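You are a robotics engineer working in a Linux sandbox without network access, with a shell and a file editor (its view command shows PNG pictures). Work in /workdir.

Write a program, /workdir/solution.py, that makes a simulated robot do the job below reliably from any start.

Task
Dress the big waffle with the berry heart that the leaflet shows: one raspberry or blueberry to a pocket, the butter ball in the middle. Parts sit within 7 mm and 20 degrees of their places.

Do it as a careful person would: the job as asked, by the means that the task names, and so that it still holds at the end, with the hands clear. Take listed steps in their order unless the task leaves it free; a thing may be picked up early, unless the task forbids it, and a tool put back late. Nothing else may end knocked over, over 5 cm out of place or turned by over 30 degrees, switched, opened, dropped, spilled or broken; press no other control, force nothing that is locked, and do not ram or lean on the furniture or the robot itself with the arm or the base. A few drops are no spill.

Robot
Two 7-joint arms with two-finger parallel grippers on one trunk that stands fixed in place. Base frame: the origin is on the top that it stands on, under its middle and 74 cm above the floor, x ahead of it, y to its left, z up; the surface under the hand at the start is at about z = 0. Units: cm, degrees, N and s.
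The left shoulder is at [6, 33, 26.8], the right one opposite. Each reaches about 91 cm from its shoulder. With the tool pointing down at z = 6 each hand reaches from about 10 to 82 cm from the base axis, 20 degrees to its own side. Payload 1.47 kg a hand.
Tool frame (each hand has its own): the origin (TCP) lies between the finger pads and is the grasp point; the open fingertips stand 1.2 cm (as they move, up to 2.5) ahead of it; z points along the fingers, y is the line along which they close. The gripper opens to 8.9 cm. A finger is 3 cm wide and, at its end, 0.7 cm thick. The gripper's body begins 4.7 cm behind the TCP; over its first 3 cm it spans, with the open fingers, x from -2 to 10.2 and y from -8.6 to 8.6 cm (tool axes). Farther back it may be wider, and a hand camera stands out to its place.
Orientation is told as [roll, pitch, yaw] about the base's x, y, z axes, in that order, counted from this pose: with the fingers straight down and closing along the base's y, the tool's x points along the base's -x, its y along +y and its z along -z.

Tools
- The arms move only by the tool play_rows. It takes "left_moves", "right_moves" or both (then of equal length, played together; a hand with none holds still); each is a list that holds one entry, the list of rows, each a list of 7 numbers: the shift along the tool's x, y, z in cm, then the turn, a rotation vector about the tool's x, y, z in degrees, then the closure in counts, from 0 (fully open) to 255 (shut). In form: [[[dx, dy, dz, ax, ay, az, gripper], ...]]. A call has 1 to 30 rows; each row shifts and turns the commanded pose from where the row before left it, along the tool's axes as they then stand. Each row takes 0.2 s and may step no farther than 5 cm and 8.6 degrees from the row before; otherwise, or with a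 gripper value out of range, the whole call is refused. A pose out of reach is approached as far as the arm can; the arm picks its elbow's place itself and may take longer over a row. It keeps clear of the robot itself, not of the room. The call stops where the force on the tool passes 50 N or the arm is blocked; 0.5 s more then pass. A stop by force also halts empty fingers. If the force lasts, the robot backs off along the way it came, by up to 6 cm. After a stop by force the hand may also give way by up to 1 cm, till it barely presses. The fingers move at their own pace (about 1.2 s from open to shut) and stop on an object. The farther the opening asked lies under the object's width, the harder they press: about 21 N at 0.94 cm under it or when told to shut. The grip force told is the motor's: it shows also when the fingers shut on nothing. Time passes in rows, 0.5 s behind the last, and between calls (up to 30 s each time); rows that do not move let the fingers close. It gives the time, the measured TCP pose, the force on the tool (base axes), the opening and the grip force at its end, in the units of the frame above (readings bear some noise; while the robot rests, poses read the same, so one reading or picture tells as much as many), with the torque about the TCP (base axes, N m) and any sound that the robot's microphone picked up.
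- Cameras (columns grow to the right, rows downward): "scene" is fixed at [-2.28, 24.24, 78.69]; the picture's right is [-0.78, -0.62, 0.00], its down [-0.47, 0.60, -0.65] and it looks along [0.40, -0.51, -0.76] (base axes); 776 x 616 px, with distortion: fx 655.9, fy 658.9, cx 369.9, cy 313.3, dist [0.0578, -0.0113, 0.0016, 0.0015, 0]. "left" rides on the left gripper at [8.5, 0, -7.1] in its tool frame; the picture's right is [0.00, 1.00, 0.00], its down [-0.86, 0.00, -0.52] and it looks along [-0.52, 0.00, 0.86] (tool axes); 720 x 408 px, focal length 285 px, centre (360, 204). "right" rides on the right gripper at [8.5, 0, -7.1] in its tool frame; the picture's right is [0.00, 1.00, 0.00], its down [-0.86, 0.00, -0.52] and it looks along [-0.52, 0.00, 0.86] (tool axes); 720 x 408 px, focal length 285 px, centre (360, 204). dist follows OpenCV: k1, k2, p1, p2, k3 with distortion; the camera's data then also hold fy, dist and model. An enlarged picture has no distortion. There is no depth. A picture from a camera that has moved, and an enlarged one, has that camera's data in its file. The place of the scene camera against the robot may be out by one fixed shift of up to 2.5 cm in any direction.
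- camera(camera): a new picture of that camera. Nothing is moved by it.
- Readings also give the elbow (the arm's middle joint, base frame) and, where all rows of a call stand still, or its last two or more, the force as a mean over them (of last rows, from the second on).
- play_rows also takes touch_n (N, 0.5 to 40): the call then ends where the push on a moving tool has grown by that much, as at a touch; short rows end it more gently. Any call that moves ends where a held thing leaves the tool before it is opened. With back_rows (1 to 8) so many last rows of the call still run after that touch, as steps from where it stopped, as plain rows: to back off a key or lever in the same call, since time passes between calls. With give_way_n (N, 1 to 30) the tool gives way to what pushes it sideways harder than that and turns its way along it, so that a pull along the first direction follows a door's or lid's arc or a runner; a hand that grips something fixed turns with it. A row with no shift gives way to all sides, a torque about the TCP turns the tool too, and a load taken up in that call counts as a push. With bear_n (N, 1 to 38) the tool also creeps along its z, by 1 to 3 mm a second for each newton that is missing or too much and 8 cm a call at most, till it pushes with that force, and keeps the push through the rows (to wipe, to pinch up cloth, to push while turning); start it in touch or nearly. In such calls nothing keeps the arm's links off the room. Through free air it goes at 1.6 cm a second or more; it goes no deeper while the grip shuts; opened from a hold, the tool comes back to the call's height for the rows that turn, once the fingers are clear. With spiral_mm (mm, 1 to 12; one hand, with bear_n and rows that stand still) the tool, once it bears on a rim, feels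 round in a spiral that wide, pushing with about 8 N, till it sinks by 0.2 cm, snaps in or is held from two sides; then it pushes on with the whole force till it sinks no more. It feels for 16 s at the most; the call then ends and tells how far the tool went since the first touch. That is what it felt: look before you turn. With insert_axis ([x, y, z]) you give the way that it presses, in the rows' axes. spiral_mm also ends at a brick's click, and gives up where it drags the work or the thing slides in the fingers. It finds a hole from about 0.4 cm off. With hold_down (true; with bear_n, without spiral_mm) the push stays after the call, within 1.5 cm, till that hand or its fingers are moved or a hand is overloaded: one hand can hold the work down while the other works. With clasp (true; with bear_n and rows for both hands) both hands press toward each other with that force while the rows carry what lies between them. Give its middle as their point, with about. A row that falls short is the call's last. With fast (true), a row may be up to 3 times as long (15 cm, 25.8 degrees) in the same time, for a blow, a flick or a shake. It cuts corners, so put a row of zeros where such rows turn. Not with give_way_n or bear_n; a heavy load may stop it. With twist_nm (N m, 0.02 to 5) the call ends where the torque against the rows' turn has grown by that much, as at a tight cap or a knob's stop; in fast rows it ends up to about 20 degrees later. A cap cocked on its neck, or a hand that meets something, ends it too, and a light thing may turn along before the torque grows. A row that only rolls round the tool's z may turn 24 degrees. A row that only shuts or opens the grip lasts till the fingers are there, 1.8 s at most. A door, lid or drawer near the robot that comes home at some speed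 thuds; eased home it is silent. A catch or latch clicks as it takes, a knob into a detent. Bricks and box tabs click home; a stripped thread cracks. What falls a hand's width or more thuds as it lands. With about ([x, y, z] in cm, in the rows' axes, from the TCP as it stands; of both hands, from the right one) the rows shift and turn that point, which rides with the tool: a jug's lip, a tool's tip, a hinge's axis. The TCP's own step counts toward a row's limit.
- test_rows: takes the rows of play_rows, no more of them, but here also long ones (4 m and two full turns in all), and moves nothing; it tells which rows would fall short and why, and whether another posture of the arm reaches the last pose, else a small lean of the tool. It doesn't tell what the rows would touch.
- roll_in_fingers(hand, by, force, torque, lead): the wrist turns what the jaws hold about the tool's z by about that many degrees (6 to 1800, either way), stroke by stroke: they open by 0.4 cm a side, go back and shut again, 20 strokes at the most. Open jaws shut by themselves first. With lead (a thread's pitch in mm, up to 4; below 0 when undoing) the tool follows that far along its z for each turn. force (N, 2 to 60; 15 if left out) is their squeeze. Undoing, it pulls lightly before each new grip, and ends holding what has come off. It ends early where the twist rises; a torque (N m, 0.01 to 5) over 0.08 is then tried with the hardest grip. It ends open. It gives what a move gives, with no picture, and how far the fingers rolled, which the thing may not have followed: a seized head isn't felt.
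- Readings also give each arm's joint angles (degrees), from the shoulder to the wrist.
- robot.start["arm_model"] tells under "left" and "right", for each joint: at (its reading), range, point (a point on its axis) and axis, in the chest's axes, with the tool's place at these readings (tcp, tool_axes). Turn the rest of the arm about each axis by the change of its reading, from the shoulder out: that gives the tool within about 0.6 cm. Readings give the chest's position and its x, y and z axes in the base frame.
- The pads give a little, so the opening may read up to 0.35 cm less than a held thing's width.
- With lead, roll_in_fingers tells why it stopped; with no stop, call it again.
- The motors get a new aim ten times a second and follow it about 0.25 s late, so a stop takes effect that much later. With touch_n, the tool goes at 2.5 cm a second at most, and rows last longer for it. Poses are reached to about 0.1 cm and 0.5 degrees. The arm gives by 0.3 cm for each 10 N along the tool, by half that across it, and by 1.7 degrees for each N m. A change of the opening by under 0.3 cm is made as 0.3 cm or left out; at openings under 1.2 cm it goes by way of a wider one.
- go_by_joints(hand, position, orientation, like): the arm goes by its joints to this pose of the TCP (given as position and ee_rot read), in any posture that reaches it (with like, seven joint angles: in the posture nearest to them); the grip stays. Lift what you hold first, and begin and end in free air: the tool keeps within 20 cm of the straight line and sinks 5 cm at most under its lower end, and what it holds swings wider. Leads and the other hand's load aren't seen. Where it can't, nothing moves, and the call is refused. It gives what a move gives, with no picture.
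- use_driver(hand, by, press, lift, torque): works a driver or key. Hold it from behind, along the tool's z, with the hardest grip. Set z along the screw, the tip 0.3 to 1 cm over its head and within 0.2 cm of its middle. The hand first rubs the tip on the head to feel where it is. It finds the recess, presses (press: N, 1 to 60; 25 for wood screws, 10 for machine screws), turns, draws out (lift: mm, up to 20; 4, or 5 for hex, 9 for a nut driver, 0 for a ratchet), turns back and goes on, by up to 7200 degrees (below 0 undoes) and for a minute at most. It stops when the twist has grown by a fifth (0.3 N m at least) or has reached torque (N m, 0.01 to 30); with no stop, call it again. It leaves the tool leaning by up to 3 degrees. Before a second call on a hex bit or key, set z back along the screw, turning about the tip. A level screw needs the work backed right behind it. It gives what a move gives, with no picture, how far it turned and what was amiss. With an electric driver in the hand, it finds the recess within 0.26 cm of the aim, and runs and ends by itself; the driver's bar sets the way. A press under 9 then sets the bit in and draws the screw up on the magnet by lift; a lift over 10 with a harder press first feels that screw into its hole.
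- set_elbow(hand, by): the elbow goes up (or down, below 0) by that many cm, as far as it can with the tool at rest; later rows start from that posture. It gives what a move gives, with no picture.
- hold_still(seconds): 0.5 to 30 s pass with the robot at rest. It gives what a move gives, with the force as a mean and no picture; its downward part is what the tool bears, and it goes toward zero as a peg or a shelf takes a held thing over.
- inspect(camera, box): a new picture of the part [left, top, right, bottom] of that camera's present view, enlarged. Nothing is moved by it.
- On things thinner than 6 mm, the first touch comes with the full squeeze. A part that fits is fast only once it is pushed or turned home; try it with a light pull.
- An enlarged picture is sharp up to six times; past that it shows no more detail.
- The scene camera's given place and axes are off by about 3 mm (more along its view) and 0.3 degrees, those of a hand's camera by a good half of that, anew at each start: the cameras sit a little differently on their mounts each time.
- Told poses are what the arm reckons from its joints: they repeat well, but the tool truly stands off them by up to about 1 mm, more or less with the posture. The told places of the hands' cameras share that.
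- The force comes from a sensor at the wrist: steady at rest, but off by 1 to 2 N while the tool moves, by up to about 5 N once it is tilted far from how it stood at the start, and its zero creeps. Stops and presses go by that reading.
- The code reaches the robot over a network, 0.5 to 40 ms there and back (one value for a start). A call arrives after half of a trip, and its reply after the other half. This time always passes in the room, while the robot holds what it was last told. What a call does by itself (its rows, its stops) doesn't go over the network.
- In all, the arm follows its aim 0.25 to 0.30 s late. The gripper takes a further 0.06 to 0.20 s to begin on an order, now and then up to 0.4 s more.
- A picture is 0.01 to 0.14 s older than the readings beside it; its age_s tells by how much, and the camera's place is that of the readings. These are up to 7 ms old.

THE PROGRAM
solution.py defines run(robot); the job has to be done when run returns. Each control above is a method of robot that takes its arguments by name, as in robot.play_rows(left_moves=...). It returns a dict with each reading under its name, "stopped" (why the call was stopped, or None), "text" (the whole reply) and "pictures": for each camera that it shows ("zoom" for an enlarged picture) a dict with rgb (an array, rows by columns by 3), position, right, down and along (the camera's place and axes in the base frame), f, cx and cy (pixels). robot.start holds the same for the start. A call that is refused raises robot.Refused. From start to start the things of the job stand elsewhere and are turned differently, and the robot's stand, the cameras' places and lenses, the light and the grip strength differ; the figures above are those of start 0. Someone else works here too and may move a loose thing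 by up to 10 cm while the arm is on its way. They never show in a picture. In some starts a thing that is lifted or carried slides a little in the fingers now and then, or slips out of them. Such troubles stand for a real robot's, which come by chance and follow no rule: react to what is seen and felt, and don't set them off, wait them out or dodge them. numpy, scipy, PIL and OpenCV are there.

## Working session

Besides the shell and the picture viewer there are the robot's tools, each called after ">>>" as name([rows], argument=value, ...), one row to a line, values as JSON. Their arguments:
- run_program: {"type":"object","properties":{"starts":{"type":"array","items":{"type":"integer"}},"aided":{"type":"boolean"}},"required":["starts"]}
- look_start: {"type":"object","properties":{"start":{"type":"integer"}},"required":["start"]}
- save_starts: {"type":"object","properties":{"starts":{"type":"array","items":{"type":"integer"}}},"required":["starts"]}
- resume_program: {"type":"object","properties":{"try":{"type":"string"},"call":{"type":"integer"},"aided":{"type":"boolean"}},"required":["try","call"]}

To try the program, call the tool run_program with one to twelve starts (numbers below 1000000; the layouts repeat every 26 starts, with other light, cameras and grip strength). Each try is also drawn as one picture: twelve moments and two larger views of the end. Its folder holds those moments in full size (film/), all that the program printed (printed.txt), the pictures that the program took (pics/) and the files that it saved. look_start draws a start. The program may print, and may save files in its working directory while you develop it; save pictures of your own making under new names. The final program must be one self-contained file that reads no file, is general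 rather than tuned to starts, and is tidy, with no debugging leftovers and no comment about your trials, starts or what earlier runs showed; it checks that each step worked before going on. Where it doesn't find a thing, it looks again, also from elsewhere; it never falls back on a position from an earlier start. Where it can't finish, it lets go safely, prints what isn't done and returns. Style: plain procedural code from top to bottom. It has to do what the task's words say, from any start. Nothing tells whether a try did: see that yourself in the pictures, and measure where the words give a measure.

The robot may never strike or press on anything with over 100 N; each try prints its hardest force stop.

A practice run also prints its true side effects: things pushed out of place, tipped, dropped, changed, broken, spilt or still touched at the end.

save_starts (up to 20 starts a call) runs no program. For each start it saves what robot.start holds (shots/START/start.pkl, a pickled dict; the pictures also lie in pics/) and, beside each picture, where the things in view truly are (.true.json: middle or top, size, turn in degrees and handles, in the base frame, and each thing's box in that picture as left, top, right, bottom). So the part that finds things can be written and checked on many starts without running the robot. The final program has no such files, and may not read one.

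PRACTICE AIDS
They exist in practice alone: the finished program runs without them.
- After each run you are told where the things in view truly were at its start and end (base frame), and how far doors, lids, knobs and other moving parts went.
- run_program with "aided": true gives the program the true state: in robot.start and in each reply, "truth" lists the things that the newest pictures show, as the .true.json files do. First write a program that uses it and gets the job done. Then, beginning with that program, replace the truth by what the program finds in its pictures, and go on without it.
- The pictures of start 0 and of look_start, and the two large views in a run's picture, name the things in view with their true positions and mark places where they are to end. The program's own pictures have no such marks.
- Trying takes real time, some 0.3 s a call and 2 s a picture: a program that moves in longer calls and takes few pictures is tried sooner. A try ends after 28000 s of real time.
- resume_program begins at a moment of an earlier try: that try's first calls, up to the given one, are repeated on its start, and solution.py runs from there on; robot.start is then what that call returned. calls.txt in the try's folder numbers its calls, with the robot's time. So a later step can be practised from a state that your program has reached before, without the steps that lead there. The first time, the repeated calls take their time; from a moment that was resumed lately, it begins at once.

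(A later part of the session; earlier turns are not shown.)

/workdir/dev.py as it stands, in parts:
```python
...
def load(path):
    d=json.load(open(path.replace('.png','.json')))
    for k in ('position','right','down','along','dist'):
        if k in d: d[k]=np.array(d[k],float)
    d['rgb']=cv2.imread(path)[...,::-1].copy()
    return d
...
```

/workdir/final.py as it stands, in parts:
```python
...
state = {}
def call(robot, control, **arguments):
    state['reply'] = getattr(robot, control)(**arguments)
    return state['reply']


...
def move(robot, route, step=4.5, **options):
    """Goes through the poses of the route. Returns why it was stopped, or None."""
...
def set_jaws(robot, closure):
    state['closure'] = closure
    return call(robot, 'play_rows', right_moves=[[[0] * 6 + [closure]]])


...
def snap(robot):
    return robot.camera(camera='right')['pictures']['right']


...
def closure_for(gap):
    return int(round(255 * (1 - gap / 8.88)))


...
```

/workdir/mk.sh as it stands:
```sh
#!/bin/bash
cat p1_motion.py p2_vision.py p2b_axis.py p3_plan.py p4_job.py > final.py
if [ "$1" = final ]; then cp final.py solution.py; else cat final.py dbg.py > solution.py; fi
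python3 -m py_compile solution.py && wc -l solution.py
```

```bash
cd /workdir; cat dbg.py grip1.py; cat gripexp.py
```

```text
# ================= debugging wrappers
import time as _time, pickle as _pickle
np.set_printoptions(suppress=True, precision=2, linewidth=200)
_T = {'truth': None, 'log': []}
def _near(p, kind=None):
    T = [t for t in (_T['truth'] or []) if t['name'] in KINDS and kind in (None, t['name'])]
    if not T or p is None: return ''
    t = min(T, key=lambda t: np.linalg.norm(np.array(t['centre']) - p))
    return 'TRUE %s d=%s tilt=%s' % (t['centre'], np.array(t['centre']) - p, t['tilt'])
class _Spy:
    def __init__(s, r): s.r = r; s.start = r.start; s.Refused = r.Refused; s.tests = 0; s.n = 0
    def __getattr__(s, name):
        def f(**kw):
            r = getattr(s.r, name)(**kw)
            if name == 'test_rows': s.tests += 1
            if r.get('truth') and r.get('pictures'): _T['truth'] = r['truth']
            if r.get('pictures'):
                s.n += 1
                _T['log'].append((name, r.get('truth'), {k: state['reply'].get(k) for k in ('right_position', 'right_ee_rot', 'right_opening', 'clock')}))
            if r.get('stopped'): print('   STOPPED t=%s' % r['clock'], r['stopped'], r['right_position'], r['right_force'], r['right_opening'], r['right_grip_force'])
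            if name == 'play_rows' and ('sound' in r['text'].lower() or 'thud' in r['text']): print('   SOUND', [l for l in r['text'].split('\n') if 'sound' in l.lower() or 'thud' in l])
            return r
        return f
def _wrap(name, after):
    f = globals()[name]
    def g(*a, **k):
        r = f(*a, **k); after(r, *a, **k); return r
    globals()[name] = g
def _clock(): return 't=%.0f' % state['reply']['clock']
def _und(w, pictures):
    if w is None: print('no world'); return
    print(_clock(), 'WORLD', len(pictures), 'pics', len(w['parts']), 'parts', sum('pocket' in p for p in w['parts']), 'seated; waffle', w['waffle'], 'tray', w['tray'], 'leaflet', w['leaflet'], 'mount', state['mount'], 'clutter', len(w['clutter']))
_wrap('understand', _und)
_wrap('pinpoint', lambda r, view, kind, guess, *a: print('   pinpoint', kind, guess, '->', r, _near(r if r is not None else guess, kind)))
def _held(r, view, kind, expected, *a):
    tcp, frame = tool_frame(); tip = tcp + TIP * frame[:, 2]
    T = [t for t in (_T['truth'] or []) if t['name'] == kind]
    s = ''
    if T:
        t = min(T, key=lambda t: np.linalg.norm(np.array(t['centre']) - tip)); s = 'TRUE %s tilt %s' % ((t['centre'] - tip) @ frame, t['tilt'])
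    print('   held', expected, '->', r, s, 'gf', state['reply']['right_grip_force'], 'open', state['reply']['right_opening'])
_wrap('held_offset', _held)
_wrap('creep', lambda r, robot, pose: print('   creep', '%.2f' % r, 'SHORT ' + state['reply']['text'][:300] if r > 0.3 else '', pose[0], 'yaw %.0f lean %.0f' % pose[1:], 'err', present_pose()[0] - pose[0], 'F', state['reply']['right_force']))
_wrap('pick', lambda r, robot, world, part, *a: print(_clock(), 'PICK', part['kind'], part['at'], '->', r, part.get('offset'), 'gf', state['reply']['right_grip_force'], 'open', state['reply']['right_opening'], 'tests', robot.tests))
_wrap('set_down', lambda r, robot, world, part, *a: print(_clock(), 'SET', part['kind'], part['at'], r, 'tests', robot.tests))
_wrap('put_in_pocket', lambda r, robot, world, part, pocket: print(_clock(), 'PUT', part['kind'], pocket, r, 'waffle', world['waffle']))
_run = run
def run(robot):
    t0 = _time.time()
    import io, contextlib, traceback
    buf = io.StringIO()
    try:
        with contextlib.redirect_stdout(buf):
            try: _run(_Spy(robot))
            except Exception: traceback.print_exc(file=buf); print('CRASH')
    finally:
        open('log.txt', 'w').write(buf.getvalue())
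        out = buf.getvalue()
        print({k: out.count(k) for k in ('STOPPED', 'SHORT', 'False', 'WORLD', 'SET ', 'CRASH')})
        _pickle.dump(_T['log'], open('log.pkl', 'wb'))
        print('END', _clock(), 'real %.0f' % (_time.time() - t0), [(t['name'][:4], t['tilt']) for t in (_T['truth'] or []) if t['tilt'] > 5])

def run(robot):
    state.update(reply=robot.start, closure=AJAR)
    out=open('log.txt','w')
    def P(*a): print(*a,file=out,flush=True)
    T={tuple(t['centre']):t for t in robot.start['truth']}
    park_left_arm(robot); turn_wrist_outward(robot)
    move(robot,[HUB])
    pics=pictures_from(robot,LOOKOUTS[:3]); state['mount']=np.zeros(6); state['white']=table_white(pics)
    views=[make_view(p) for p in pics]
    w=find_waffle(views)
    world={'waffle':w,'tray':find_tray(views),'leaflet':w+[19.3,13,-w[2]],'clutter':np.zeros((0,3)),
           'parts':[{'kind':t['name'],'at':np.array(t['centre']),'axis':UP,'yaw':t['yaw']} for t in T.values() if t['name'] in KINDS]}
    n={k:int(abs(w[0]*1000))%7 for k in KINDS}
    for part in world['parts']:
        k=part['kind']
        if k not in COND or not 15<polar(part['at'])[0]<53: continue
        seq,bite=COND[k][n[k]%len(COND[k])]
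        for yaw,lean,off in [c for c in grasp_choices(world,part) if c[1]==0][:4]:
            off=np.array([off[0],0,-bite]); pose=holding_pose(part['at'],yaw,lean,off); route=find_route(robot,world,hover_for(pose),[pose])
            if route: break
        else: continue
        state['closure']=AJAR; move(robot,route)
        now=[u for u in robot.camera(camera='right')['truth'] if u['name']==k and np.linalg.norm(part['at']-u['centre'])<0.3]
        if not now or creep(robot,pose)>0.3:
            move(robot,[hover_for(pose)]); continue
        n[k]+=1; L=[]
        def note(r): L.append('%.2f/%.1f'%(r['right_opening'],r['right_grip_force'])+('S' if r['stopped'] else ''))
        for g in seq: note(set_jaws(robot,g))
        L.append('|')
        note(call(robot,'play_rows',right_moves=[[[0,0,-.3,0,0,0,g]]*2+[[0]*6+[g]]*5]))
        note(call(robot,'play_rows',right_moves=[[[0]*6+[g]]*25+[[0,0,.25,0,0,0,g]]*2]))
        set_jaws(robot,AJAR); move(robot,[hover_for(pose)])
        P(k[:4],seq,bite,off[0],'tray' if part['at'][2]>1.1 else 'tabl',' '.join(L))
    move(robot,[raised(present_pose())])

def run(robot):
    state.update(reply=robot.start, closure=AJAR)
    out=open('log.txt','w')
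    def P(*a): print(*a,file=out,flush=True)
    T={tuple(t['centre']):t for t in robot.start['truth']}
    park_left_arm(robot); turn_wrist_outward(robot)
    move(robot,[HUB])
    T.update({tuple(t['centre']):t for t in robot.camera(camera='scene')['truth']})
    tray=[t for t in robot.start['truth'] if t['name']=='fruit dish']
    T=[t for t in T.values() if t['name'] in KINDS]
    rng=np.random.default_rng(int(abs(T[0]['yaw'])))
    n={k:int(rng.integers(6)) for k in KINDS}
    for t in T:
        c=np.array(t['centre']); k=t['name']
        if not 17<polar(c)[0]<50 or c[0]>47 or c[0]<10 or k not in COND: continue
        if min(np.linalg.norm(c-u['centre']) for u in T if u is not t)<3.8: continue
        g,bite,mode=COND[k][n[k]%len(COND[k])]
        set_jaws(robot,AJAR)
        Y=90
        pose=(c-[0,0,bite],Y,0)
        move(robot,[raised(present_pose()),raised(pose)])
        now=[u for u in robot.camera(camera='right')['truth'] if u['name']==k and np.linalg.norm(c-u['centre'])<0.3]
        if not now or creep(robot,pose)>0.3: continue
        n[k]+=1
        L=[]
        for i in range(16):
            yaw=Y+(i%8-4)*4
            d=axes(yaw,0)@[rng.uniform(-.3,.3),(-1)**i*rng.uniform(0,.2),0]
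            state['closure']=AJAR
            move(robot,[(c-[0,0,bite]+d,yaw,0)],step=1)
            if mode=='rest':
                r=set_jaws(robot,g); a=r['right_opening'],r['right_grip_force']
                r=call(robot,'play_rows',right_moves=[[[0]*6+[g]]*6])
            elif mode=='lift':
                r=set_jaws(robot,g); a=r['right_opening'],r['right_grip_force']
                r=call(robot,'play_rows',right_moves=[[[0,0,-.3,0,0,0,g]]+[[0]*6+[g]]*5+[[0,0,.27,0,0,0,g]]])
            elif mode=='quick':
                r=call(robot,'play_rows',right_moves=[[[0,0,-.015,0,0,0,g]]*2+[[0,0,-.05,0,0,0,g]]*4]); a=r['right_opening'],r['right_grip_force']
                r=call(robot,'play_rows',right_moves=[[[0]*6+[g]]*6+[[0,0,.1,0,0,0,g]]])
            L.append('%.2f/%.1f'%a+('/%.1f'%r['right_grip_force'] if abs(r['right_opening']-a[0])<.1 else '/%.1f@%.2f'%(r['right_grip_force'],r['right_opening']))+('S' if r['stopped'] else ''))
            set_jaws(robot,AJAR)
            if i>1 and a[1]<.4 and r['right_grip_force']<.4: break
        P(k[:4],g,bite,mode,'tray' if c[2]>1.1 else 'table',' '.join(L))
    move(robot,[raised(present_pose())])
```

```bash
cd /workdir; ls runs | tr '\n' ' '; for d in runs/02[7-9]* runs/03*; do echo "== $d"; cat $d/log.txt; done | cut -c1-170 | head -150
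```

```text
002_start1 004_start0 005_start0 006_start0 007_start0 008_start0 009_start0 010_start0 011_start11 012_start11 013_start0 014_start37 014_start43 015_start27 015_start32 015_start34 015_start36 015_start40 015_start44 015_start46 015_start51 016_start0 017_start0 018_start115 018_start120 019_start120 020_start0 021_start120 022_start120 023_start0 023_start115 023_start120 023_start2 024_start2 025_start2 026_start2 027_start120 027_start2 027_start3 028_start115 028_start120 028_start2 029_start115 030_start104 030_start115 030_start120 030_start2 031_start115 031_start2 == runs/027_start120
== runs/027_start2
rasp 214 0.22 lift table 1.56/4.4/4.3 1.60/3.7/2.9 1.60/3.1/3.0 1.56/3.7/3.8 1.56/3.5/3.3 1.56/2.5/2.9 1.52/2.5/2.2 1.52/2.3/2.1 1.52/2.6/2.1 1.52/1.9/2.3 1.52/2.9/2.6 1.
rasp 214 0.22 rest tray 1.60/3.4/3.9 1.48/1.2/0.8@1.88S 1.44/0.0/0.1
rasp 214 0.65 rest tray 1.63/3.2/3.5 1.48/1.0/1.4@2.24S 1.41/0.0/0.0
== runs/027_start3
== runs/028_start115
rasp 214 0.3 quick tray 1.47/0.3/1.3 2.12/1.1/0.1@1.45 1.45/0.0/0.0
rasp 214 0.3 lift tray 1.55/4.4/4.5 1.60/3.2/3.2 1.55/4.9/4.5 1.55/3.4/3.8 1.55/3.1/3.0 1.55/3.0/2.5 1.55/2.5/2.2 1.55/3.0/2.9 1.51/2.5/2.5 1.51/3.0/2.4 1.51/3.3/3.0 1.51
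rasp 214 0.3 quick tray 1.55/4.7/4.4 1.55/3.5/3.3 1.55/2.8/3.6 1.91/0.8/0.1@1.45 1.45/0.0/0.1
rasp 214 0.3 rest table 1.20/0.1/0.0@1.45S 1.45/0.1/0.1 1.45/0.0/0.0
rasp 214 0.3 quick table 1.55/4.2/4.5 1.55/3.3/3.2 1.60/3.3/2.9 1.55/3.9/4.5 1.55/2.6/3.1 1.51/2.2/2.9 1.55/3.5/3.2 2.04/1.4/0.0@1.45 1.45/0.1/0.0
rasp 214 0.3 lift table 1.51/1.5/0.3 1.47/1.7/1.4 1.47/0.2/0.5 1.51/0.0/0.7 1.45/0.9/0.3 1.47/1.3/0.8 1.47/1.2/0.8 1.47/1.7/1.4 1.47/1.3/0.6 1.51/1.0/0.6 1.47/2.0/1.5 2.2
== runs/028_start120
rasp 214 0.3 lift table 1.65/4.7/4.8 1.55/5.0/4.9 1.60/2.7/2.9 1.52/3.6/3.4 1.52/3.5/2.8 1.55/3.0/3.2 1.55/2.8/2.6 1.55/3.4/3.3 1.55/3.1/3.6 1.60/2.7/3.1 1.55/3.9/4.3 1.5
rasp 214 0.3 quick table 1.65/4.9/5.1 1.60/5.0/5.2 1.60/2.9/3.2 1.65/1.1/0.2@1.45 1.45/0.1/0.0
rasp 214 0.3 rest table 1.45/0.0/0.2 1.45/0.0/0.1 1.45/0.1/0.1
rasp 214 0.3 quick table 1.60/4.3/4.5 1.55/2.2/2.5 1.55/2.4/3.0 1.55/3.1/2.4 1.55/2.7/2.4 1.55/2.4/2.9 1.55/2.6/2.5 1.55/3.0/2.5 1.60/2.9/3.4 1.55/3.9/4.0 1.55/2.6/3.2 1.
rasp 214 0.3 lift table 1.65/5.6/5.8 1.60/5.5/5.3 1.60/6.1/5.9 1.60/3.4/3.3 1.55/6.3/5.2 1.60/3.6/3.8 1.55/3.9/4.1 1.55/2.7/2.5 1.60/3.9/3.9 1.55/4.1/4.1 1.60/3.4/3.5 1.5
rasp 214 0.3 quick table 1.60/4.4/4.5 1.55/5.1/5.2 1.60/3.3/3.9 1.60/4.0/3.1 1.52/1.6/2.3 1.52/2.5/2.2 1.48/1.7/2.4 2.15/0.8/0.1@1.45 1.45/0.0/0.0
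== runs/028_start2
rasp 214 0.3 quick table 1.56/4.0/4.3 1.56/2.5/3.7 1.60/3.0/2.5 1.60/3.4/3.1 1.52/3.8/3.2 1.52/3.4/3.1 1.52/2.8/2.4 1.52/2.1/2.4 1.48/2.1/1.9 1.88/1.3/0.1@1.41 1.41/0.1/0
rasp 214 0.3 rest tray 1.60/3.9/3.5 1.60/3.5/2.9 1.63/0.0/1.8@1.52S 1.48/1.7/1.6 1.31/16.8/1.0@2.07S 1.48/0.0/0.0
rasp 214 0.3 quick tray 1.48/0.0/0.1 1.48/0.0/0.1 1.48/0.0/0.1
rasp 214 0.3 lift tray 1.56/4.9/3.7 1.56/3.4/3.0 1.56/2.8/2.7 1.52/2.6/3.0 1.56/2.7/2.8 1.56/3.2/3.1 1.60/3.1/2.3 1.60/2.8/2.9 1.60/3.3/3.4 1.44/7.6/1.8S 1.52/0.1/0.2
rasp 214 0.3 quick table 1.56/3.8/3.9 1.56/2.9/2.9 1.56/3.2/2.8 1.56/2.3/2.8 1.56/2.6/2.2 1.56/2.8/2.8 1.56/2.6/2.7 1.56/2.4/2.3 1.60/3.3/3.5 1.60/3.2/3.1 1.52/0.3/0.1
rasp 214 0.3 rest table 1.56/4.7/4.4 1.56/2.9/3.6 1.52/2.5/2.0 1.52/2.5/2.6 1.52/2.4/3.0 1.56/3.5/2.6 1.56/3.1/2.6 1.60/2.8/3.4 1.60/2.9/2.8 1.56/4.5/4.5 1.56/3.2/3.1 1.5
rasp 214 0.3 quick table 1.60/3.7/3.7 1.60/3.0/3.4 1.56/3.4/4.0 1.56/2.9/3.1 1.56/2.9/2.8 1.60/3.1/3.0 1.60/2.9/3.2 1.52/3.2/3.4 1.56/3.6/3.5 1.56/3.2/3.1 1.56/3.3/3.4 1.
rasp 214 0.3 lift table 1.56/4.3/4.6 1.56/2.5/2.6 1.52/2.7/2.2 1.56/2.4/3.2 1.56/2.4/2.8 1.56/2.6/2.9 1.52/2.6/2.4 1.56/2.6/3.0 1.56/3.2/3.1 1.60/2.9/2.9 1.60/3.1/3.8 1.5
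== runs/029_start115
free 216 100:1.36/0.1>1.36/0.0 106:1.36/0.0>1.36/0.1 112:1.36/0.1>1.36/0.1 118:1.36/0.0>1.36/0.1 124:1.36/0.1>1.36/0.0 130:1.36/0.0>1.36/0.0 136:1.36/0.0>1.36/0.1 142:1.3
[ 40.7 -18.9   1. ] 216 196:1.36/0.0>1.36/0.2 192:1.36/0.0>1.36/0.1 188:1.36/0.0>1.36/0.1 184:1.36/0.0>1.36/0.1 180:1.36/0.0>1.36/0.0 176:1.36/0.1>1.36/0.1 172:1.36/0.1>1
[ 46.5 -25.7   1. ] 216 196:1.45/6.0>1.99/0.8 192:1.41/1.3>1.41/0.8 188:1.41/0.9>1.41/0.7 184:1.36/1.4>1.36/1.6 180:1.41/0.7>1.41/0.8 176:1.41/0.7>1.41/0.6 172:1.36/1.7>1
[13.2 -3.1  1. ] 217 196:1.32/12.8>1.32/0.1 192:1.32/0.1>1.32/0.1 188:1.32/0.1>1.32/0.1 184:1.32/0.0>1.32/0.1 180:1.32/0.0>1.32/0.0 176:1.32/0.0>1.32/0.1 172:1.32/0.1>1.3
[ 29.4  -17.9    0.75] 216 196:1.51/3.6>1.51/4.3 192:1.51/4.4>1.51/5.1 188:1.51/5.7>1.51/5.9 184:1.51/5.3>1.51/5.7 180:1.51/6.7>1.51/6.5 176:1.47/6.8>1.47/6.7 172:1.51/3.
== runs/030_start104
rasp (210,) rel 138 1.71/4.0 | 1.71/3.2 1.71/3.2
rasp (206,) rel 150 1.77/1.2 | 1.77/1.8 1.77/1.8
rasp (208,) rel 116 1.77/2.8 | 1.77/2.2 1.77/2.7
blue (214,) rel  94 1.59/4.0 | 1.59/4.0 1.59/3.2
blue (212,) rel 124 1.59/3.8 | 1.59/3.3 1.59/3.4
rasp (210,) rel   1 1.68/2.5 | 1.68/2.8 1.68/2.8
rasp (206,) rel  49 1.77/2.2 | 1.77/2.2 1.77/2.6
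blue (214,) rel  92 1.59/3.3 | 1.59/3.2 1.59/3.0
butt (208,) rel  43 1.80/3.4 | 1.80/3.5 1.80/3.4
blue (212,) rel 135 1.57/0.2S | 1.48/0.1 1.48/0.1
rasp (208,) rel 177 1.71/2.4 | 1.71/2.3 1.71/2.5
rasp (210,) rel  71 1.65/1.7 | 1.65/1.6 1.65/1.3
blue (214,) rel  15 1.59/3.0 | 1.59/3.7 1.59/3.4
rasp (206,) rel 143 1.77/0.6 | 1.77/0.9 1.80/0.6
rasp (208,) rel 156 1.71/3.6 | 1.68/2.7 1.68/3.8
== runs/030_start115
rasp (210,) rel 155 1.68/3.6 | 1.68/3.7 1.68/3.8
rasp (206,) rel  95 1.76/0.1S | 1.76/0.1 1.76/0.1
rasp (208,) rel 178 1.68/0.1S | 1.68/0.0 1.68/0.0
blue (214,) rel 174 1.55/3.7 | 1.55/3.7 1.55/4.4
rasp (210,) rel  68 1.68/3.3 | 1.68/3.6 1.68/3.7
blue (212,) rel  62 2.39/0.6S | 1.47/0.1 1.47/0.0
blue (214,) rel  76 1.51/5.2 | 1.51/0.4S 1.51/1.4
butt (208,) rel  11 1.81/3.4 | 1.81/4.0 1.81/3.4
rasp (206,) rel 131 1.64/12.2 | 1.68/0.1S 1.68/0.1
rasp (208,) rel  44 1.72/3.4 | 1.72/2.9 1.72/3.3
blue (212,) rel 154 1.60/1.8 | 1.60/2.1 1.60/2.5
rasp (210,) rel 134 1.95/0.5S | 1.60/1.3 1.60/1.6
rasp (206,) rel  66 1.76/1.1 | 1.76/1.1 1.76/0.9
== runs/030_start120
rasp (206,) rel  57 1.80/1.9 | 1.80/2.5 1.80/1.6
rasp (208,) rel 153 1.73/6.5 | 2.55/0.1S 1.60/0.0
rasp (210,) rel  90 1.65/4.6 | 2.08/1.1S 1.65/1.5
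rasp (206,) rel  84 2.00/0.5S | 1.73/0.0 1.73/0.0
rasp (208,) rel  34 1.73/2.0 | 1.73/1.4 1.73/2.1
blue (212,) rel  98 1.60/2.6 | 1.60/1.9 1.60/1.9
blue (214,) rel  97 1.55/4.1 | 1.55/4.4 1.55/4.6
rasp (210,) rel 100 1.68/4.9 | 1.65/4.0 1.65/3.6
rasp (206,) rel  38 1.75/0.8 | 1.75/1.3 1.75/0.9
blue (212,) rel  63 1.48/0.1S | 1.48/0.1 1.48/0.0
rasp (208,) rel  80 1.73/3.5 | 1.73/3.5 1.73/2.7
== runs/030_start2
rasp (208,) rel 125 1.77/2.1 | 1.77/2.0 1.77/2.4
rasp (210,) rel 108 1.63/3.0 | 1.63/3.0 1.63/2.5
rasp (206,) rel   0 1.77/0.9 | 1.77/1.3 1.77/1.2
blue (214,) rel 173 1.27/21.1 | 1.44/0.0S 1.44/0.0
rasp (208,) rel  96 1.77/1.8 | 1.77/2.2 1.77/2.3
rasp (210,) rel  38 1.67/3.3 | 1.67/2.9 1.67/3.1
rasp (206,) rel  51 1.77/0.1S | 1.77/0.1 1.77/0.1
blue (212,) rel 130 1.52/0.1S | 1.52/0.0 1.52/0.0
butt (208,) rel 145 1.77/2.3 | 1.77/2.1 1.77/2.5
blue (214,) rel  46 1.60/3.3 | 1.60/2.9 1.60/3.5
rasp (208,) rel  12 1.77/2.2 | 1.77/2.6 1.77/2.3
rasp (210,) rel  21 1.67/3.4 | 1.67/3.2 1.67/3.7
blue (212,) rel   8 1.60/2.4 | 1.60/2.9 1.60/2.6
rasp (206,) rel  56 1.63/13.1 | 2.03/1.0S 1.73/0.0
rasp (208,) rel 133 1.77/2.8 | 1.77/2.9 1.77/2.7
== runs/031_start115
rasp (208,) 0.8 0.0 tray 1.68/3.5 | 1.68/3.3 1.68/3.2
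rasp (210,) 0.8 0.0 tray 1.72/3.1 | 1.72/3.5 1.72/3.2
rasp (208,) 0.8 0.0 tray 1.85/0.0S | 1.51/0.0 1.51/0.1
blue (212,) 0.6 -0.8 tray 1.60/1.0S | 1.47/0.1 1.47/0.0
rasp (210,) 0.8 0.0 tabl 1.60/10.8 | 1.72/1.1S 1.60/1.2
blue (214,) 0.6 0.0 tray 1.60/4.1 | 1.60/4.1 1.60/4.6
blue (212,) 0.6 0.0 tabl 2.31/1.2S | 1.47/0.0 1.47/0.8
butt (208,) 0.7 0.8 tray 1.81/3.4 | 1.81/4.1 1.81/4.3
rasp (208,) 0.8 0.8 tray 1.76/2.2 | 1.76/2.1 1.76/2.4
rasp (210,) 0.8 0.0 tabl 1.68/4.0 | 1.64/3.0 1.64/3.3
blue (214,) 0.6 0.0 tabl 1.55/3.5 | 1.55/3.6 1.55/3.6
rasp (208,) 0.8 -0.8 tabl 1.76/2.1 | 1.76/2.6 1.76/2.3
rasp (210,) 0.8 0.0 tabl 1.64/7.7 | 2.44/0.5S 1.60/0.0
== runs/031_start2
rasp (208,) 0.8 0.0 tabl 1.77/2.1 | 1.77/1.9 1.77/2.2
rasp (210,) 0.8 0.0 tray 1.52/0.1 | 1.81/1.3S 1.60/0.2
rasp (208,) 0.8 0.0 tray 1.67/1.2 | 1.67/1.2 1.67/1.5
blue (212,) 0.6 0.0 tray 1.60/2.4 | 1.60/2.7 1.60/2.5
rasp (210,) 0.8 0.0 tray 1.67/2.2 | 1.67/2.0 1.67/2.3
rasp (208,) 0.8 0.0 tabl 1.67/1.4 | 1.67/1.6 1.67/0.9
rasp (210,) 0.8 0.0 tabl 1.73/3.3 | 1.73/3.4 1.73/2.9
blue (214,) 0.6 0.0 tabl 1.60/3.7 | 1.60/3.8 1.60/4.7
rasp (208,) 0.8 0.0 tabl 1.73/1.2 | 1.73/1.8 1.73/1.8
rasp (210,) 0.8 0.0 tabl 1.63/2.8 | 1.52/0.0S 1.52/0.0
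blue (212,) 0.6 0.0 tray 1.96/1.3S | 1.52/0.0 1.52/0.0
rasp (208,) 0.8 0.0 tabl 1.77/2.7 | 1.77/2.6 1.77/1.8
rasp (210,) 0.8 0.0 tabl 1.67/3.3 | 1.67/3.3 1.67/3.3
```

```bash
cd /workdir; python3 -c "
import json,glob,collections
C=collections.defaultdict(list)
for f in sorted(glob.glob('shots/*/pics/*scene*.true.json')):
    d=json.load(open(f)); d=d if isinstance(d,list) else d.get('things',d)
    for t in d:
        if t['name'] not in('raspberry','blueberry'): C[t['name']].append((f.split('/')[1],t.get('size'),t.get('centre')))
for k,v in C.items(): print(k,len(v),v[:2])
"; for d in runs/02[0-6]*; do echo "== $d"; cat $d/log.txt $d/printed.txt 2>/dev/null | head -12| cut -c1-260; done
```

```text
butter ball 25 [('0', [1.9, 1.8, 1.8], [50.1, -8.4, 1.3]), ('1', [1.9, 1.8, 1.8], [41.2, -1.3, 1.3])]
plunger 6 [('1', [1.6, 1.6, 17.0], [46.5, -54.8, 8.9]), ('13', [1.6, 1.6, 17.0], [46.5, -54.8, 8.9])]
fruit dish 2 [('11', [15.0, 31.0, 1.1], [32.8, -7.1, 0.6]), ('9', [15.0, 31.0, 1.1], [32.8, -7.1, 0.6])]
big waffle 1 [('6', [19.0, 19.0, 2.6], [30.8, -41.0, 1.9])]
== runs/020_start0
free 170 205:2.97>1.75 206:2.97>1.68 207:2.97>1.68 208:2.97>1.68 209:2.97>1.55 210:2.97>1.55 211:2.97>1.55 212:2.97>1.49 213:2.97>1.49 214:2.97>1.49 215:2.97>1.35 216:2.97>1.35 217:2.97>1.29 218:2.97>1.29
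free -10 205:2.08>1.75 206:2.08>1.68 207:1.95>1.68 208:1.95>1.68 209:1.95>1.55 210:1.88>1.55 211:1.88>1.55 212:1.88>1.49 213:1.75>1.49 214:1.75>1.49 215:1.75>1.35 216:1.68>1.35 217:1.68>1.35 218:1.68>1.29
free -14 205:2.28>1.75 206:2.15>1.68 207:2.15>1.68 208:2.15>1.68 209:2.08>1.55 210:2.08>1.55 211:1.95>1.55 212:1.95>1.49 213:1.95>1.49 214:1.88>1.49 215:1.88>1.35 216:1.88>1.35 217:1.75>1.35 218:1.75>1.29
free -20 205:2.48>1.75 206:2.38>1.68 207:2.38>1.68 208:2.38>1.68 209:2.28>1.55 210:2.28>1.55 211:2.28>1.55 212:2.15>1.49 213:2.15>1.49 214:2.15>1.49 215:2.08>1.35 216:2.08>1.35 217:1.95>1.35 218:1.95>1.29
raspberry -169.0 170 206:1.75/1.9 206:1.82/1.2 206:1.72/0.8 206:1.75/0.6 206:1.75/0.2 208:2.44/0.8 208:1.68/0.5 208:1.72/0.1 208:1.65/1.0 208:1.68/0.5 210:1.65/1.9 210:1.65/1.9 210:1.58/0.2 210:1.65/1.1 210:1.58/1.4 213:1.58/1.6 213:1.58/1.7 213:1.58/2.2 216:1
raspberry 130.0 188 202:1.85/0.7 202:1.85/0.5 203:1.88/0.3 203:1.85/1.1 204:1.85/0.7 204:1.82/0.6 205:1.82/1.5 205:2.21/0.0 206:1.75/1.5 206:1.75/1.4 207:1.75/2.2 207:1.75/2.0 208:1.75/2.8 208:1.75/2.3 209:1.75/1.7 209:1.75/2.3 210:1.72/3.0 210:1.75/2.6 211:1.
blueberry 92.0 170 211:1.52/0.1 211:1.52/0.1 211:1.52/0.1 211:1.52/0.0 211:1.52/0.1 213:1.52/0.1 213:1.52/0.0 213:1.52/0.0 213:1.52/0.0 213:1.52/0.1 215:1.39/0.0 215:1.39/0.0 215:1.39/0.1 215:1.39/0.1 215:1.39/0.0 218:1.32/0.0 218:1.32/0.1 218:1.32/0.1 221:1.1
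raspberry 162.0 188 202:1.85/0.3 202:1.85/0.5 203:1.88/0.2 203:1.85/1.1 204:1.68/11.3 204:1.75/0.1 205:1.75/0.0 205:1.75/0.0 206:1.68/0.0 206:1.68/0.0 207:1.68/0.0 207:1.68/0.1 208:1.68/0.0 208:1.68/0.1 209:1.55/0.2 209:1.55/0.1 210:1.55/0.0 210:1.55/0.1 211:1
blueberry 19.0 170 211:1.65/2.6 211:1.65/2.0 211:1.65/2.1 211:1.65/2.1 211:1.65/1.5 213:1.65/2.1 213:1.65/2.0 213:1.65/2.1 213:1.65/2.2 213:1.65/2.5 215:1.58/3.5 215:1.58/3.8 215:1.58/4.3 215:1.58/4.3 215:1.58/4.4 218:1.58/5.6 218:1.58/4.5 218:1.58/5.5 221:1.5
blueberry 12.0 193 207:1.68/0.0 207:1.68/0.1 208:1.65/0.4 208:1.68/0.2 209:1.65/0.8 209:1.68/0.6 210:1.65/0.9 210:1.65/1.8 211:1.65/2.4 211:1.65/2.0 212:1.65/1.8 212:1.65/1.5 213:1.65/1.5 213:1.65/2.4 214:1.58/3.2 214:1.58/2.4 215:1.58/3.7 215:1.58/3.9 216:1.5
raspberry 85.0 170 206:1.82/1.1 206:1.75/2.0 206:1.75/1.7 206:1.39/18.1 206:1.65/0.0 208:1.65/0.1 208:1.65/0.0 208:1.65/0.1 208:1.65/0.0 208:1.65/0.2 210:1.55/0.0 210:1.55/0.2 210:1.55/0.2 210:1.55/0.0 210:1.55/0.0 213:1.45/0.1 213:1.45/0.2 213:1.45/0.1 216:1.
raspberry 85.0 188 202:1.88/0.3 202:1.88/0.0 203:1.85/0.9 203:1.85/0.5 204:1.82/0.9 204:1.85/1.3 205:1.82/0.9 205:2.44/0.9 206:1.72/0.1 206:1.72/0.1 207:1.68/0.3 207:1.68/0.1 208:1.68/0.0 208:1.68/0.2 209:1.58/1.3 209:1.65/0.1 210:1.58/0.6 210:1.65/0.5 211:1.5
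== runs/021_start120
215 (1.52, 9.0) 2.33 0.1; 215 (1.4, 0.0) 1.4 0.0; 215 (1.4, 0.1) 1.4 0.1; 215 (1.4, 0.1) 1.4 0.1; 215 (1.4, 0.0) 1.4 0.0; 215 (1.4, 0.0) 1.4 0.0; 218 (1.27, 0.1) 1.27 0.1; 218 (1.27, 0.1) 1.27 0.0; 218 (1.27, 0.1) 1.27 0.1; 218 (1.27, 0.1) 1.27 0.1; 218 (1.27,
== runs/022_start120
219 (1.48, 4.7) 1.48 5.4; 219 (1.48, 5.3) 1.48 5.5; 219 (1.48, 4.9) 1.48 5.0; 219 (1.48, 5.4) 1.48 6.1; 219 (1.48, 5.5) 1.48 5.6; 219 (1.48, 5.3) 1.48 6.3; 219 (1.48, 5.5) 1.48 5.7; 219 (1.48, 5.6) 1.48 6.1; 221 (1.45, 6.7) 1.45 6.8; 221 (1.4, 6.5) 1.4 6.7; 22
== runs/023_start0
rasp 220 1.49/5.6/4.9 1.49/5.2/4.4 1.49/4.3/4.7 1.45/4.3/4.2 1.49/5.1/4.4 1.52/4.5/4.6 1.49/5.3/4.3 1.45/4.3/4.6 1.45/4.8/4.2 1.45/4.1/4.0 1.45/4.1/3.7 1.45/4.5/3.9
rasp 212 1.68/2.9/2.9 1.65/3.9/3.5 1.68/2.8/3.1 1.68/3.9/3.4 1.68/2.3/2.7 1.65/1.5/2.3 1.68/2.3/2.4 1.72/2.4/2.9 1.68/3.5/3.5 1.68/2.4/3.0 1.65/3.2/3.4 1.68/3.6/2.8
blue 219 1.52/4.7/4.6 1.55/4.3/4.3 1.55/6.6/6.2 1.58/4.3/4.9 1.58/5.6/6.0 1.55/6.3/6.4 1.55/5.9/6.6 1.55/5.5/6.4 1.55/6.4/5.8 1.55/5.9/6.1 1.55/5.9/6.0 1.55/5.9/5.9
rasp 214 1.65/3.9/3.6 1.58/4.3/3.3 1.65/2.9/2.4 1.58/3.4/3.7 1.58/2.0/2.2 1.58/4.2/3.5 1.65/3.6/3.0 1.65/3.4/3.3 1.65/3.8/3.9 1.58/3.8/3.1 1.65/3.0/3.3 1.65/4.8/4.0
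blue 221 1.52/5.8/6.3 1.55/6.8/6.8 1.55/6.4/6.3 1.55/6.2/6.0 1.49/5.7/6.3 1.52/6.6/6.6 1.55/6.6/6.0 1.55/6.6/6.5 1.55/5.5/6.0 1.49/6.0/5.7 1.52/5.9/6.1 1.55/6.4/6.7
blue 215 1.58/3.4/3.1 1.58/2.8/3.0 1.58/3.9/3.4 1.52/2.7/3.0 1.55/2.8/3.1 1.58/3.8/3.9 1.58/4.0/4.5 1.58/2.2/2.5 1.52/2.8/3.6 1.58/2.9/3.1 1.58/3.7/4.2 1.58/4.2/3.9
rasp 216 1.58/4.8/4.3 1.58/3.9/3.7 1.55/4.5/3.9 1.52/3.7/3.7 1.55/4.2/4.5 1.55/4.2/4.2 1.55/4.5/4.1 1.55/4.1/4.5 1.52/4.1/3.6 1.55/4.5/4.3 1.55/4.7/4.2 1.55/4.3/3.7
rasp 218 1.58/4.7/4.3 1.55/4.4/4.0 1.55/4.4/3.9 1.52/3.6/4.0 1.55/4.6/3.8 1.55/4.8/4.8 1.55/4.4/4.3 1.55/4.4/3.9 1.52/3.7/3.8 1.55/4.2/3.8 1.55/4.6/4.1 1.55/4.6/3.8
rasp 220 1.52/5.3/4.9 1.52/4.3/4.9 1.45/5.0/4.6 1.45/4.2/4.1 1.49/5.1/5.2 1.49/4.6/4.7 1.52/4.2/4.3 1.49/4.7/5.0 1.49/4.6/4.0 1.49/4.0/4.5 1.52/4.7/4.7 1.52/4.4/5.2
== runs/023_start115
rasp 212 1.64/3.3/3.6 2.29/1.1/1.3 1.85/1.3/0.1 1.51/0.3/0.3 1.51/0.2/0.3 1.51/0.0/0.2 1.51/0.1/0.3 1.55/0.9/1.1 1.51/0.1/0.0 1.51/0.1/0.0 1.51/0.1/0.0 1.51/0.1/0.0
rasp 214 1.47/1.3/0.5 1.45/0.0/0.1 1.45/0.1/0.0 1.45/0.0/0.2 1.45/0.3/0.0 1.47/0.1/0.2 1.51/0.8/1.5 1.47/1.5/1.3 2.25/1.3/0.0 1.41/0.0/0.1 1.41/0.1/0.0 1.41/0.0/0.1
rasp 216 1.32/0.0/0.1 1.32/0.0/0.1 1.32/0.0/0.1 1.32/0.0/0.0 1.32/0.0/0.1 1.32/0.1/0.1 1.32/0.0/0.1 1.32/0.2/0.1 1.32/0.0/0.2 1.32/0.1/0.1 1.32/0.2/0.0 1.32/0.0/0.1
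blue 215 1.51/5.4/5.6 1.55/4.8/4.9 1.51/4.2/4.2 1.64/6.2/6.5 1.64/8.0/8.1 1.72/8.8/8.3 1.81/15.6/15.8 1.64/5.8/5.1 1.45/1.2/1.6 1.89/13.5/13.5 1.47/1.9/2.0 1.36/0.1/0.1
blue 219 1.51/8.9/9.3 1.51/7.0/7.0 1.47/5.2/5.8 1.47/7.2/7.6 1.51/7.2/7.6 1.51/7.4/7.7 1.51/7.5/7.8 1.47/7.1/7.1 1.51/8.1/8.0 1.51/9.2/8.5 1.51/8.0/7.3 1.51/7.1/7.5
rasp 220 1.24/0.0/0.1 1.24/0.0/0.1 1.24/0.1/0.1 1.24/0.1/0.1 1.24/0.1/0.0 1.24/0.0/0.1 1.24/0.1/0.0 1.24/0.0/0.0 1.24/0.0/0.1 1.24/0.1/0.1 1.24/0.1/0.1 1.24/0.0/0.0
rasp 212 2.35/1.1/1.2 1.55/0.6/0.8 1.55/1.7/2.4 2.48/0.6/0.0 1.47/0.1/0.0 1.47/0.1/0.0 1.47/0.0/0.1 1.47/0.1/0.0 1.51/0.1/0.5 1.51/0.4/0.9 1.55/0.6/1.0 1.51/1.6/1.0
rasp 214 1.51/4.0/4.9 1.55/4.0/4.0 1.60/3.6/3.8 1.55/4.1/4.4 1.51/2.1/3.3 1.55/3.6/4.2 1.55/4.0/3.5 1.60/3.6/3.8 1.51/3.2/1.5 1.47/1.0/1.3 2.04/1.2/0.1 1.45/0.0/0.1
== runs/023_start120
rasp 218 1.52/5.7/6.1 1.52/5.2/5.6 1.52/5.8/5.6 1.48/5.1/5.1 1.52/6.3/5.6 1.52/5.3/5.5 1.52/5.6/5.7 1.52/5.8/5.1 1.52/5.6/5.7 1.52/6.1/5.6 1.52/5.6/5.4 1.48/3.9/5.0
rasp 220 1.40/6.8/6.7 1.40/5.4/5.7 1.40/7.0/6.8 1.45/4.4/4.4 1.45/5.7/5.6 1.45/5.5/5.3 1.45/5.4/5.1 1.45/5.6/5.6 1.45/5.6/5.0 1.45/5.2/5.1 1.45/5.6/5.5 1.45/5.2/5.0
rasp 212 1.68/4.0/4.3 1.65/4.5/3.8 1.65/2.3/2.7 1.65/3.1/3.2 1.68/3.8/3.0 1.60/4.7/3.0 1.65/3.3/3.2 1.60/2.8/2.2 1.65/2.5/3.1 1.68/3.7/4.3 1.60/3.0/2.6 1.60/2.9/3.0
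blue 221 1.45/6.5/6.4 1.40/5.2/5.7 1.45/7.4/7.0 1.45/7.1/7.2 1.15/0.1/0.5 1.20/1.6/0.9 1.20/0.5/0.3 0.95/11.1/10.6 1.20/0.1/0.0 1.20/0.7/0.5 1.20/1.8/1.4 1.25/2.3/2.0
blue 215 1.52/3.4/3.7 1.55/3.2/3.6 1.52/2.9/3.6 1.52/3.2/3.2 1.52/2.5/2.7 1.48/2.3/2.5 1.52/2.8/2.7 1.52/3.1/3.4 1.55/2.5/3.0 1.55/3.0/2.7 1.52/2.3/2.6 1.52/3.3/2.7
rasp 214 1.60/4.5/4.6 1.55/5.1/4.4 1.55/3.3/3.3 1.52/2.8/2.8 1.55/3.1/3.4 1.60/3.2/3.1 1.60/6.1/4.9 1.60/3.5/2.9 1.25/21.6/1.3 1.45/0.2/0.0 1.45/0.2/0.2 1.45/0.0/0.0
rasp 216 1.55/6.3/6.3 1.52/4.5/4.6 1.55/6.1/6.3 1.55/6.5/6.3 1.55/5.9/6.1 1.55/5.1/5.2 1.55/5.2/5.5 1.55/5.9/5.8 1.60/5.2/5.8 1.60/6.1/5.6 1.60/5.7/5.8 1.55/5.5/5.2
rasp 218 1.45/4.3/4.2 1.40/3.9/4.2 1.45/3.5/3.6 1.48/3.1/4.2 1.48/5.8/6.0 1.48/4.0/4.4 1.48/5.3/5.2 1.45/6.2/0.3 1.32/0.3/0.4 1.32/0.5/0.3 1.32/0.1/0.0 1.32/0.1/0.1
== runs/023_start2
rasp 218 1.48/5.0/4.9 1.44/4.7/4.6 1.48/3.8/4.5 1.48/5.0/4.6 1.52/4.1/3.5 1.48/4.4/4.5 1.44/4.9/4.7 1.48/4.2/3.5 1.48/5.1/4.8 1.52/4.1/3.8 1.48/4.8/4.5 1.48/5.2/4.5
rasp 220 1.20/0.1/0.1 1.20/0.1/0.0 1.20/0.0/0.0 1.20/0.1/0.0 1.20/0.0/0.0 1.20/0.0/0.0 1.20/0.1/0.0 1.20/0.0/0.1 1.20/0.0/0.1 1.20/0.1/0.0 1.20/0.0/0.0 1.20/0.0/0.1
rasp 212 1.67/3.4/3.0 1.48/0.0/1.1 1.52/0.6/1.0 1.52/0.4/1.0 1.56/1.0/0.6 1.56/2.0/2.6 2.39/0.8/0.1 1.52/0.2/0.1 1.52/0.0/0.0 1.56/0.4/0.4 1.52/1.9/1.6 1.56/0.8/1.1
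blue 217 1.56/4.7/4.6 1.56/5.8/5.4 1.56/5.9/5.0 1.52/4.6/4.6 1.52/5.3/5.2 1.52/5.8/6.5 1.56/4.4/4.4 1.52/5.1/5.0 1.48/4.5/4.8 1.52/3.6/4.5 1.56/4.8/5.7 1.56/6.5/5.5
rasp 214 1.60/4.9/3.7 1.56/2.7/2.2 1.56/2.2/2.8 1.60/3.5/2.9 1.44/0.0/1.1 1.48/2.1/2.1 1.77/0.5/0.0 1.41/0.0/0.0 1.41/0.0/0.1 1.41/0.2/0.0 1.41/0.1/0.4 1.44/0.5/1.0
rasp 216 1.52/4.7/4.6 1.56/3.3/3.5 1.52/4.4/4.1 1.52/3.6/3.4 1.56/3.5/3.8 1.52/4.0/3.8 1.56/3.7/3.9 1.52/4.2/4.3 1.56/4.0/4.0 1.52/4.2/4.4 1.56/4.1/3.5 1.52/4.4/3.9
blue 219 1.52/6.7/6.3 1.48/5.4/5.8 1.44/5.1/5.8 1.48/5.8/6.0 1.52/5.9/5.8 1.52/7.2/6.3 1.48/6.0/5.1 1.44/5.6/5.5 1.48/5.8/5.7 1.52/5.9/5.5 1.52/6.2/6.0 1.52/5.3/5.5
rasp 218 1.48/4.7/4.6 1.44/4.8/5.6 1.44/3.5/3.8 1.44/3.3/0.3 1.31/1.5/1.7 1.37/1.6/1.5 1.31/10.3/1.0 1.27/0.1/0.1 1.27/0.1/0.0 1.27/0.1/0.0 1.27/0.5/0.0 1.31/0.8/0.7
blue 221 1.44/7.3/6.9 1.44/5.5/6.3 1.41/5.4/5.4 1.44/5.9/5.9 1.44/6.9/7.0 1.48/6.2/5.6 1.44/6.8/7.0 1.41/7.1/6.5 1.48/6.8/6.7 1.48/6.9/7.0 1.48/7.1/7.4 1.44/6.7/6.9
rasp 220 1.44/5.7/5.2 1.41/4.4/4.5 1.37/4.2/4.0 1.37/3.2/2.9 1.37/3.3/3.1 1.37/3.0/2.4 1.37/3.5/2.9 1.31/3.4/3.0 1.31/3.0/2.7 1.31/2.6/3.3 1.31/2.9/2.9 1.31/2.7/3.1
rasp 212 1.63/3.0/2.6 1.67/3.2/4.0 1.52/10.4/0.1 1.48/0.1/0.1 1.48/0.1/0.1 1.52/0.0/0.2 1.52/0.5/0.2 1.52/0.7/0.2 1.56/0.1/0.8 1.67/0.9/0.1 1.48/0.0/0.1 1.48/0.0/0.0
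== runs/024_start2
Traceback (most recent call last):
  File "solution.py", line 933, in run
    T={tuple(t['centre']):t for t in robot.start['truth']}
                                     ~~~~~~~~~~~^^^^^^^^^
KeyError: 'truth'
== runs/025_start2
{'stopped': None, 'text': 'every row is in reach', 'every row is in reach': '', 'truth': [{'name': 'raspberry', 'centre': [35.0, -14.0, 1.0], 'size': [1.9, 1.8, 2.0], 'yaw': -152.0, 'tilt': 0, 'foot_top_z': [0.0, 2.0]}, {'name': 'raspberry', 'centre': [40.2, -
== runs/026_start2
{'stopped': None, 'text': 'taken', 'taken': '', 'truth': [{'name': 'raspberry', 'centre': [35.0, -14.0, 1.0], 'size': [1.9, 1.8, 2.0], 'yaw': -152.0, 'tilt': 0, 'foot_top_z': [0.0, 2.0]}, {'name': 'raspberry', 'centre': [40.2, -6.0, 1.4], 'size': [1.9, 1.8, 2.
        [252, 251, 251],
        [253, 252, 251],
        ...,
        [ 24,  24,  35],
        [ 22,  22,  32],
        [ 25,  26,  32]],

       [[251, 249, 251],
        [255, 255, 255],
        [255, 255, 255],
        ...,
```

```bash
cd /workdir; tail -25 runs/026_start2/log.txt | cut -c1-420; tail -30 runs/026_start2/calls.txt | cut -c1-200
```

```text
       ...,

       [[117, 110,  91],
        [119, 113,  94],
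        [117, 111,  94],
        ...,
        [157, 149, 129],
        [154, 147, 127],
        [153, 149, 126]],

       [[120, 115,  95],
        [123, 117,  97],
        [120, 114,  96],
        ...,
        [154, 146, 127],
        [154, 147, 126],
        [153, 147, 127]],

       [[121, 115,  97],
        [119, 113,  94],
        [118, 114,  93],
        ...,
        [151, 145, 125],
        [148, 140, 121],
        [143, 137, 118]]], shape=(408, 720, 3), dtype=uint8)}}}
1 4.0 s play_rows
2 5.8 s go_by_joints
3 7.6 s go_by_joints
4 9.2 s go_by_joints
5 10.8 s go_by_joints
6 12.5 s go_by_joints
7 13.7 s go_by_joints
8 15.1 s go_by_joints
9 16.6 s play_rows
10 17.4 s play_rows
11 21.7 s play_rows
12 24.5 s play_rows
13 27.5 s play_rows
14 28.6 s play_rows
15 29.6 s play_rows
16 31.0 s play_rows
17 31.0 s camera
```

>>> look_start(start=1)

```text
clock: 0.0
left_position: [46.21, -2.91, 35.44]
left_ee_rot: [0.0, 0.0, 0.0]
left_force: [0.0, 0.0, 0.0]
left_wrist_torque: [0.0, 0.0, 0.0]
left_opening: 8.89
left_grip_force: 0.0
left_joint angles: [37.7, 13.0, 4.9, 80.1, -1.1, 86.9, -137.5]
left_elbow: [15.0, 25.51, 54.21]
right_position: [44.18, -47.05, 29.67]
right_ee_rot: [0.0, 0.0, 0.1]
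right_force: [0.0, 0.0, 0.0]
right_wrist_torque: [0.0, 0.0, 0.0]
right_opening: 8.89
right_grip_force: 0.1
right_joint angles: [-70.3, -20.0, 43.1, 119.8, 14.0, 75.5, 147.4]
right_elbow: [7.2, -25.7, 55.59]
chest position: [-0.02, 0.01, 26.8]
chest axes: [[1.0, 0.0, 0.0], [0.0, 1.0, 0.0], [0.0, 0.0, 1.0]]
pictures: runs/032_start1/pics/000_scene.png, runs/032_start1/pics/000_right.png, runs/032_start1/pics/000_left.png
```

View /workdir/runs/032_start1/pics/000_scene.png

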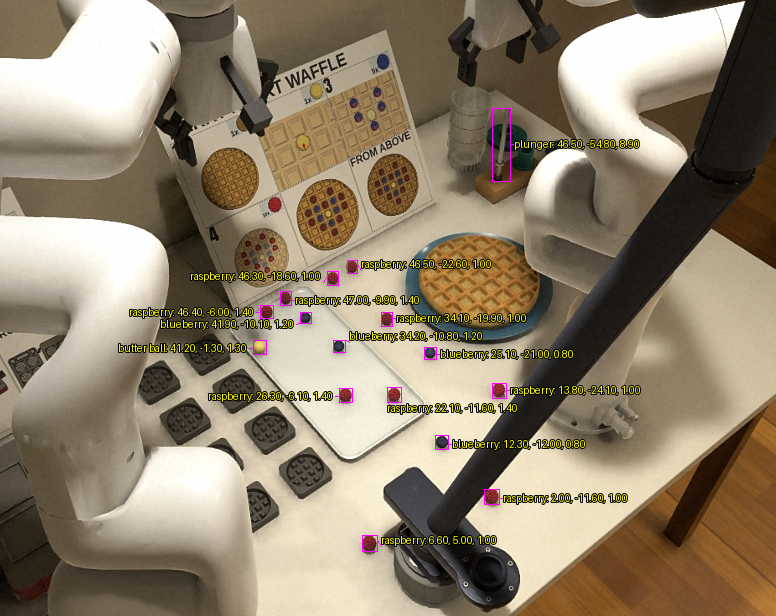

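```bash
cd /workdir; ./mk.sh; cat > probe_rod.py <<'EOF'

def run(robot):
    state.update(reply=robot.start, closure=0)
    out=open('log.txt','w')
    def P(*a): print(*a,file=out,flush=True)
    def R(r): return '%.2f/%.1f'%(r['right_opening'],r['right_grip_force'])+('S' if r['stopped'] else '')
    def play(rows,**o):
        t=state['reply']['clock']; r=call(robot,'play_rows',right_moves=[rows],**o); return '%s(%.1f)'%(R(r),r['clock']-t)
    for name,rows,o in [('move',[[0,0,-.5,0,0,0,210]],{}),('fast',[[0,0,.5,0,0,0,210]],{'fast':True}),('touch',[[0,0,-.3,0,0,0,210]],{'touch_n':5}),
                        ('two',[[0]*6+[210]]*2,{}),('twist',[[0,0,0,0,0,1,210]],{'twist_nm':1}),('give',[[0,0,.3,0,0,0,210]],{'give_way_n':20})]:
        set_jaws(robot,0)
        P(name,play(rows,**o),play([[0]*6+[210]]))
    set_jaws(robot,120)
    move(robot,[(np.array([46.5,-54.8,22]),0,0)]); snap(robot)
    move(robot,[(np.array([46.5,-54.8,16.0]),0,0)],step=1,touch_n=5); snap(robot)
    P('shut',play([[0]*6+[255]]),play([[0]*6+[255]]))
    w=state['reply']['right_opening']
    c0=closure_for(w+0.4)
    for c in range(c0,c0+22,1):
        L=[]
        for k in range(4):
            set_jaws(robot,170)
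            L.append(play([[0]*6+[c]])+'>'+play([[0]*6+[c]]*3))
        P(c,'%.2f'%(8.88*(1-c/255)),' '.join(L))
    set_jaws(robot,120)
    move(robot,[(np.array([46.5,-54.8,22]),0,0)])
EOF
cat final.py probe_rod.py > solution.py
```

```text
991 solution.py
```

>>> run_program(starts=[1], aided=true)

```text
start 1: the program ran to its end; ended at 355 s after 291 calls; force stops 0; side effects: none; picture: runs/033_start1/film.png
truly, at the start (base frame, cm): raspberry middle [26.3, -6.1, 1.4], turned -29.0 degrees; raspberry middle [34.1, -19.9, 1.0], turned 109.0 degrees; raspberry middle [13.8, -24.1, 1.0], turned -50.0 degrees; blueberry middle [25.1, -21.0, 0.8], turned -120.0 degrees; raspberry middle [2.0, -11.6, 1.0], turned -39.0 degrees; blueberry middle [12.3, -12.0, 0.8], turned 36.0 degrees; raspberry middle [6.6, 5.0, 1.0], turned 113.0 degrees; raspberry middle [46.4, -6.0, 1.4], turned 143.0 degrees; butter ball middle [41.2, -1.3, 1.3], turned 117.0 degrees; blueberry middle [41.9, -10.1, 1.2], turned 123.0 degrees; raspberry middle [22.1, -11.6, 1.4], turned -90.0 degrees; raspberry middle [47.0, -9.9, 1.4], turned -52.0 degrees; blueberry middle [34.2, -10.8, 1.2], turned -43.0 degrees; raspberry middle [46.3, -18.6, 1.0], turned 160.0 degrees; raspberry middle [46.5, -22.6, 1.0], turned 122.0 degrees; plunger middle [46.5, -54.8, 8.9], turned 0.0 degrees
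truly, at the end (base frame, cm): raspberry middle [26.3, -6.1, 1.4], turned -29.0 degrees; raspberry middle [34.1, -19.9, 1.0], turned 109.0 degrees; raspberry middle [13.8, -24.1, 1.0], turned -50.0 degrees; blueberry middle [25.1, -21.0, 0.8], turned -120.0 degrees; raspberry middle [2.0, -11.6, 1.0], turned -39.0 degrees; blueberry middle [12.3, -12.0, 0.8], turned 36.0 degrees; raspberry middle [6.6, 5.0, 1.0], turned 113.0 degrees; raspberry middle [46.4, -6.0, 1.4], turned 143.0 degrees; butter ball middle [41.2, -1.3, 1.3], turned 117.0 degrees; blueberry middle [41.9, -10.1, 1.2], turned 123.0 degrees; raspberry middle [22.1, -11.6, 1.4], turned -90.0 degrees; raspberry middle [47.0, -9.9, 1.4], turned -52.0 degrees; blueberry middle [34.2, -10.8, 1.2], turned -43.0 degrees; raspberry middle [46.3, -18.6, 1.0], turned 160.0 degrees; raspberry middle [46.5, -22.6, 1.0], turned 122.0 degrees; plunger middle [46.5, -54.8, 8.9], turned 0.0 degrees
```

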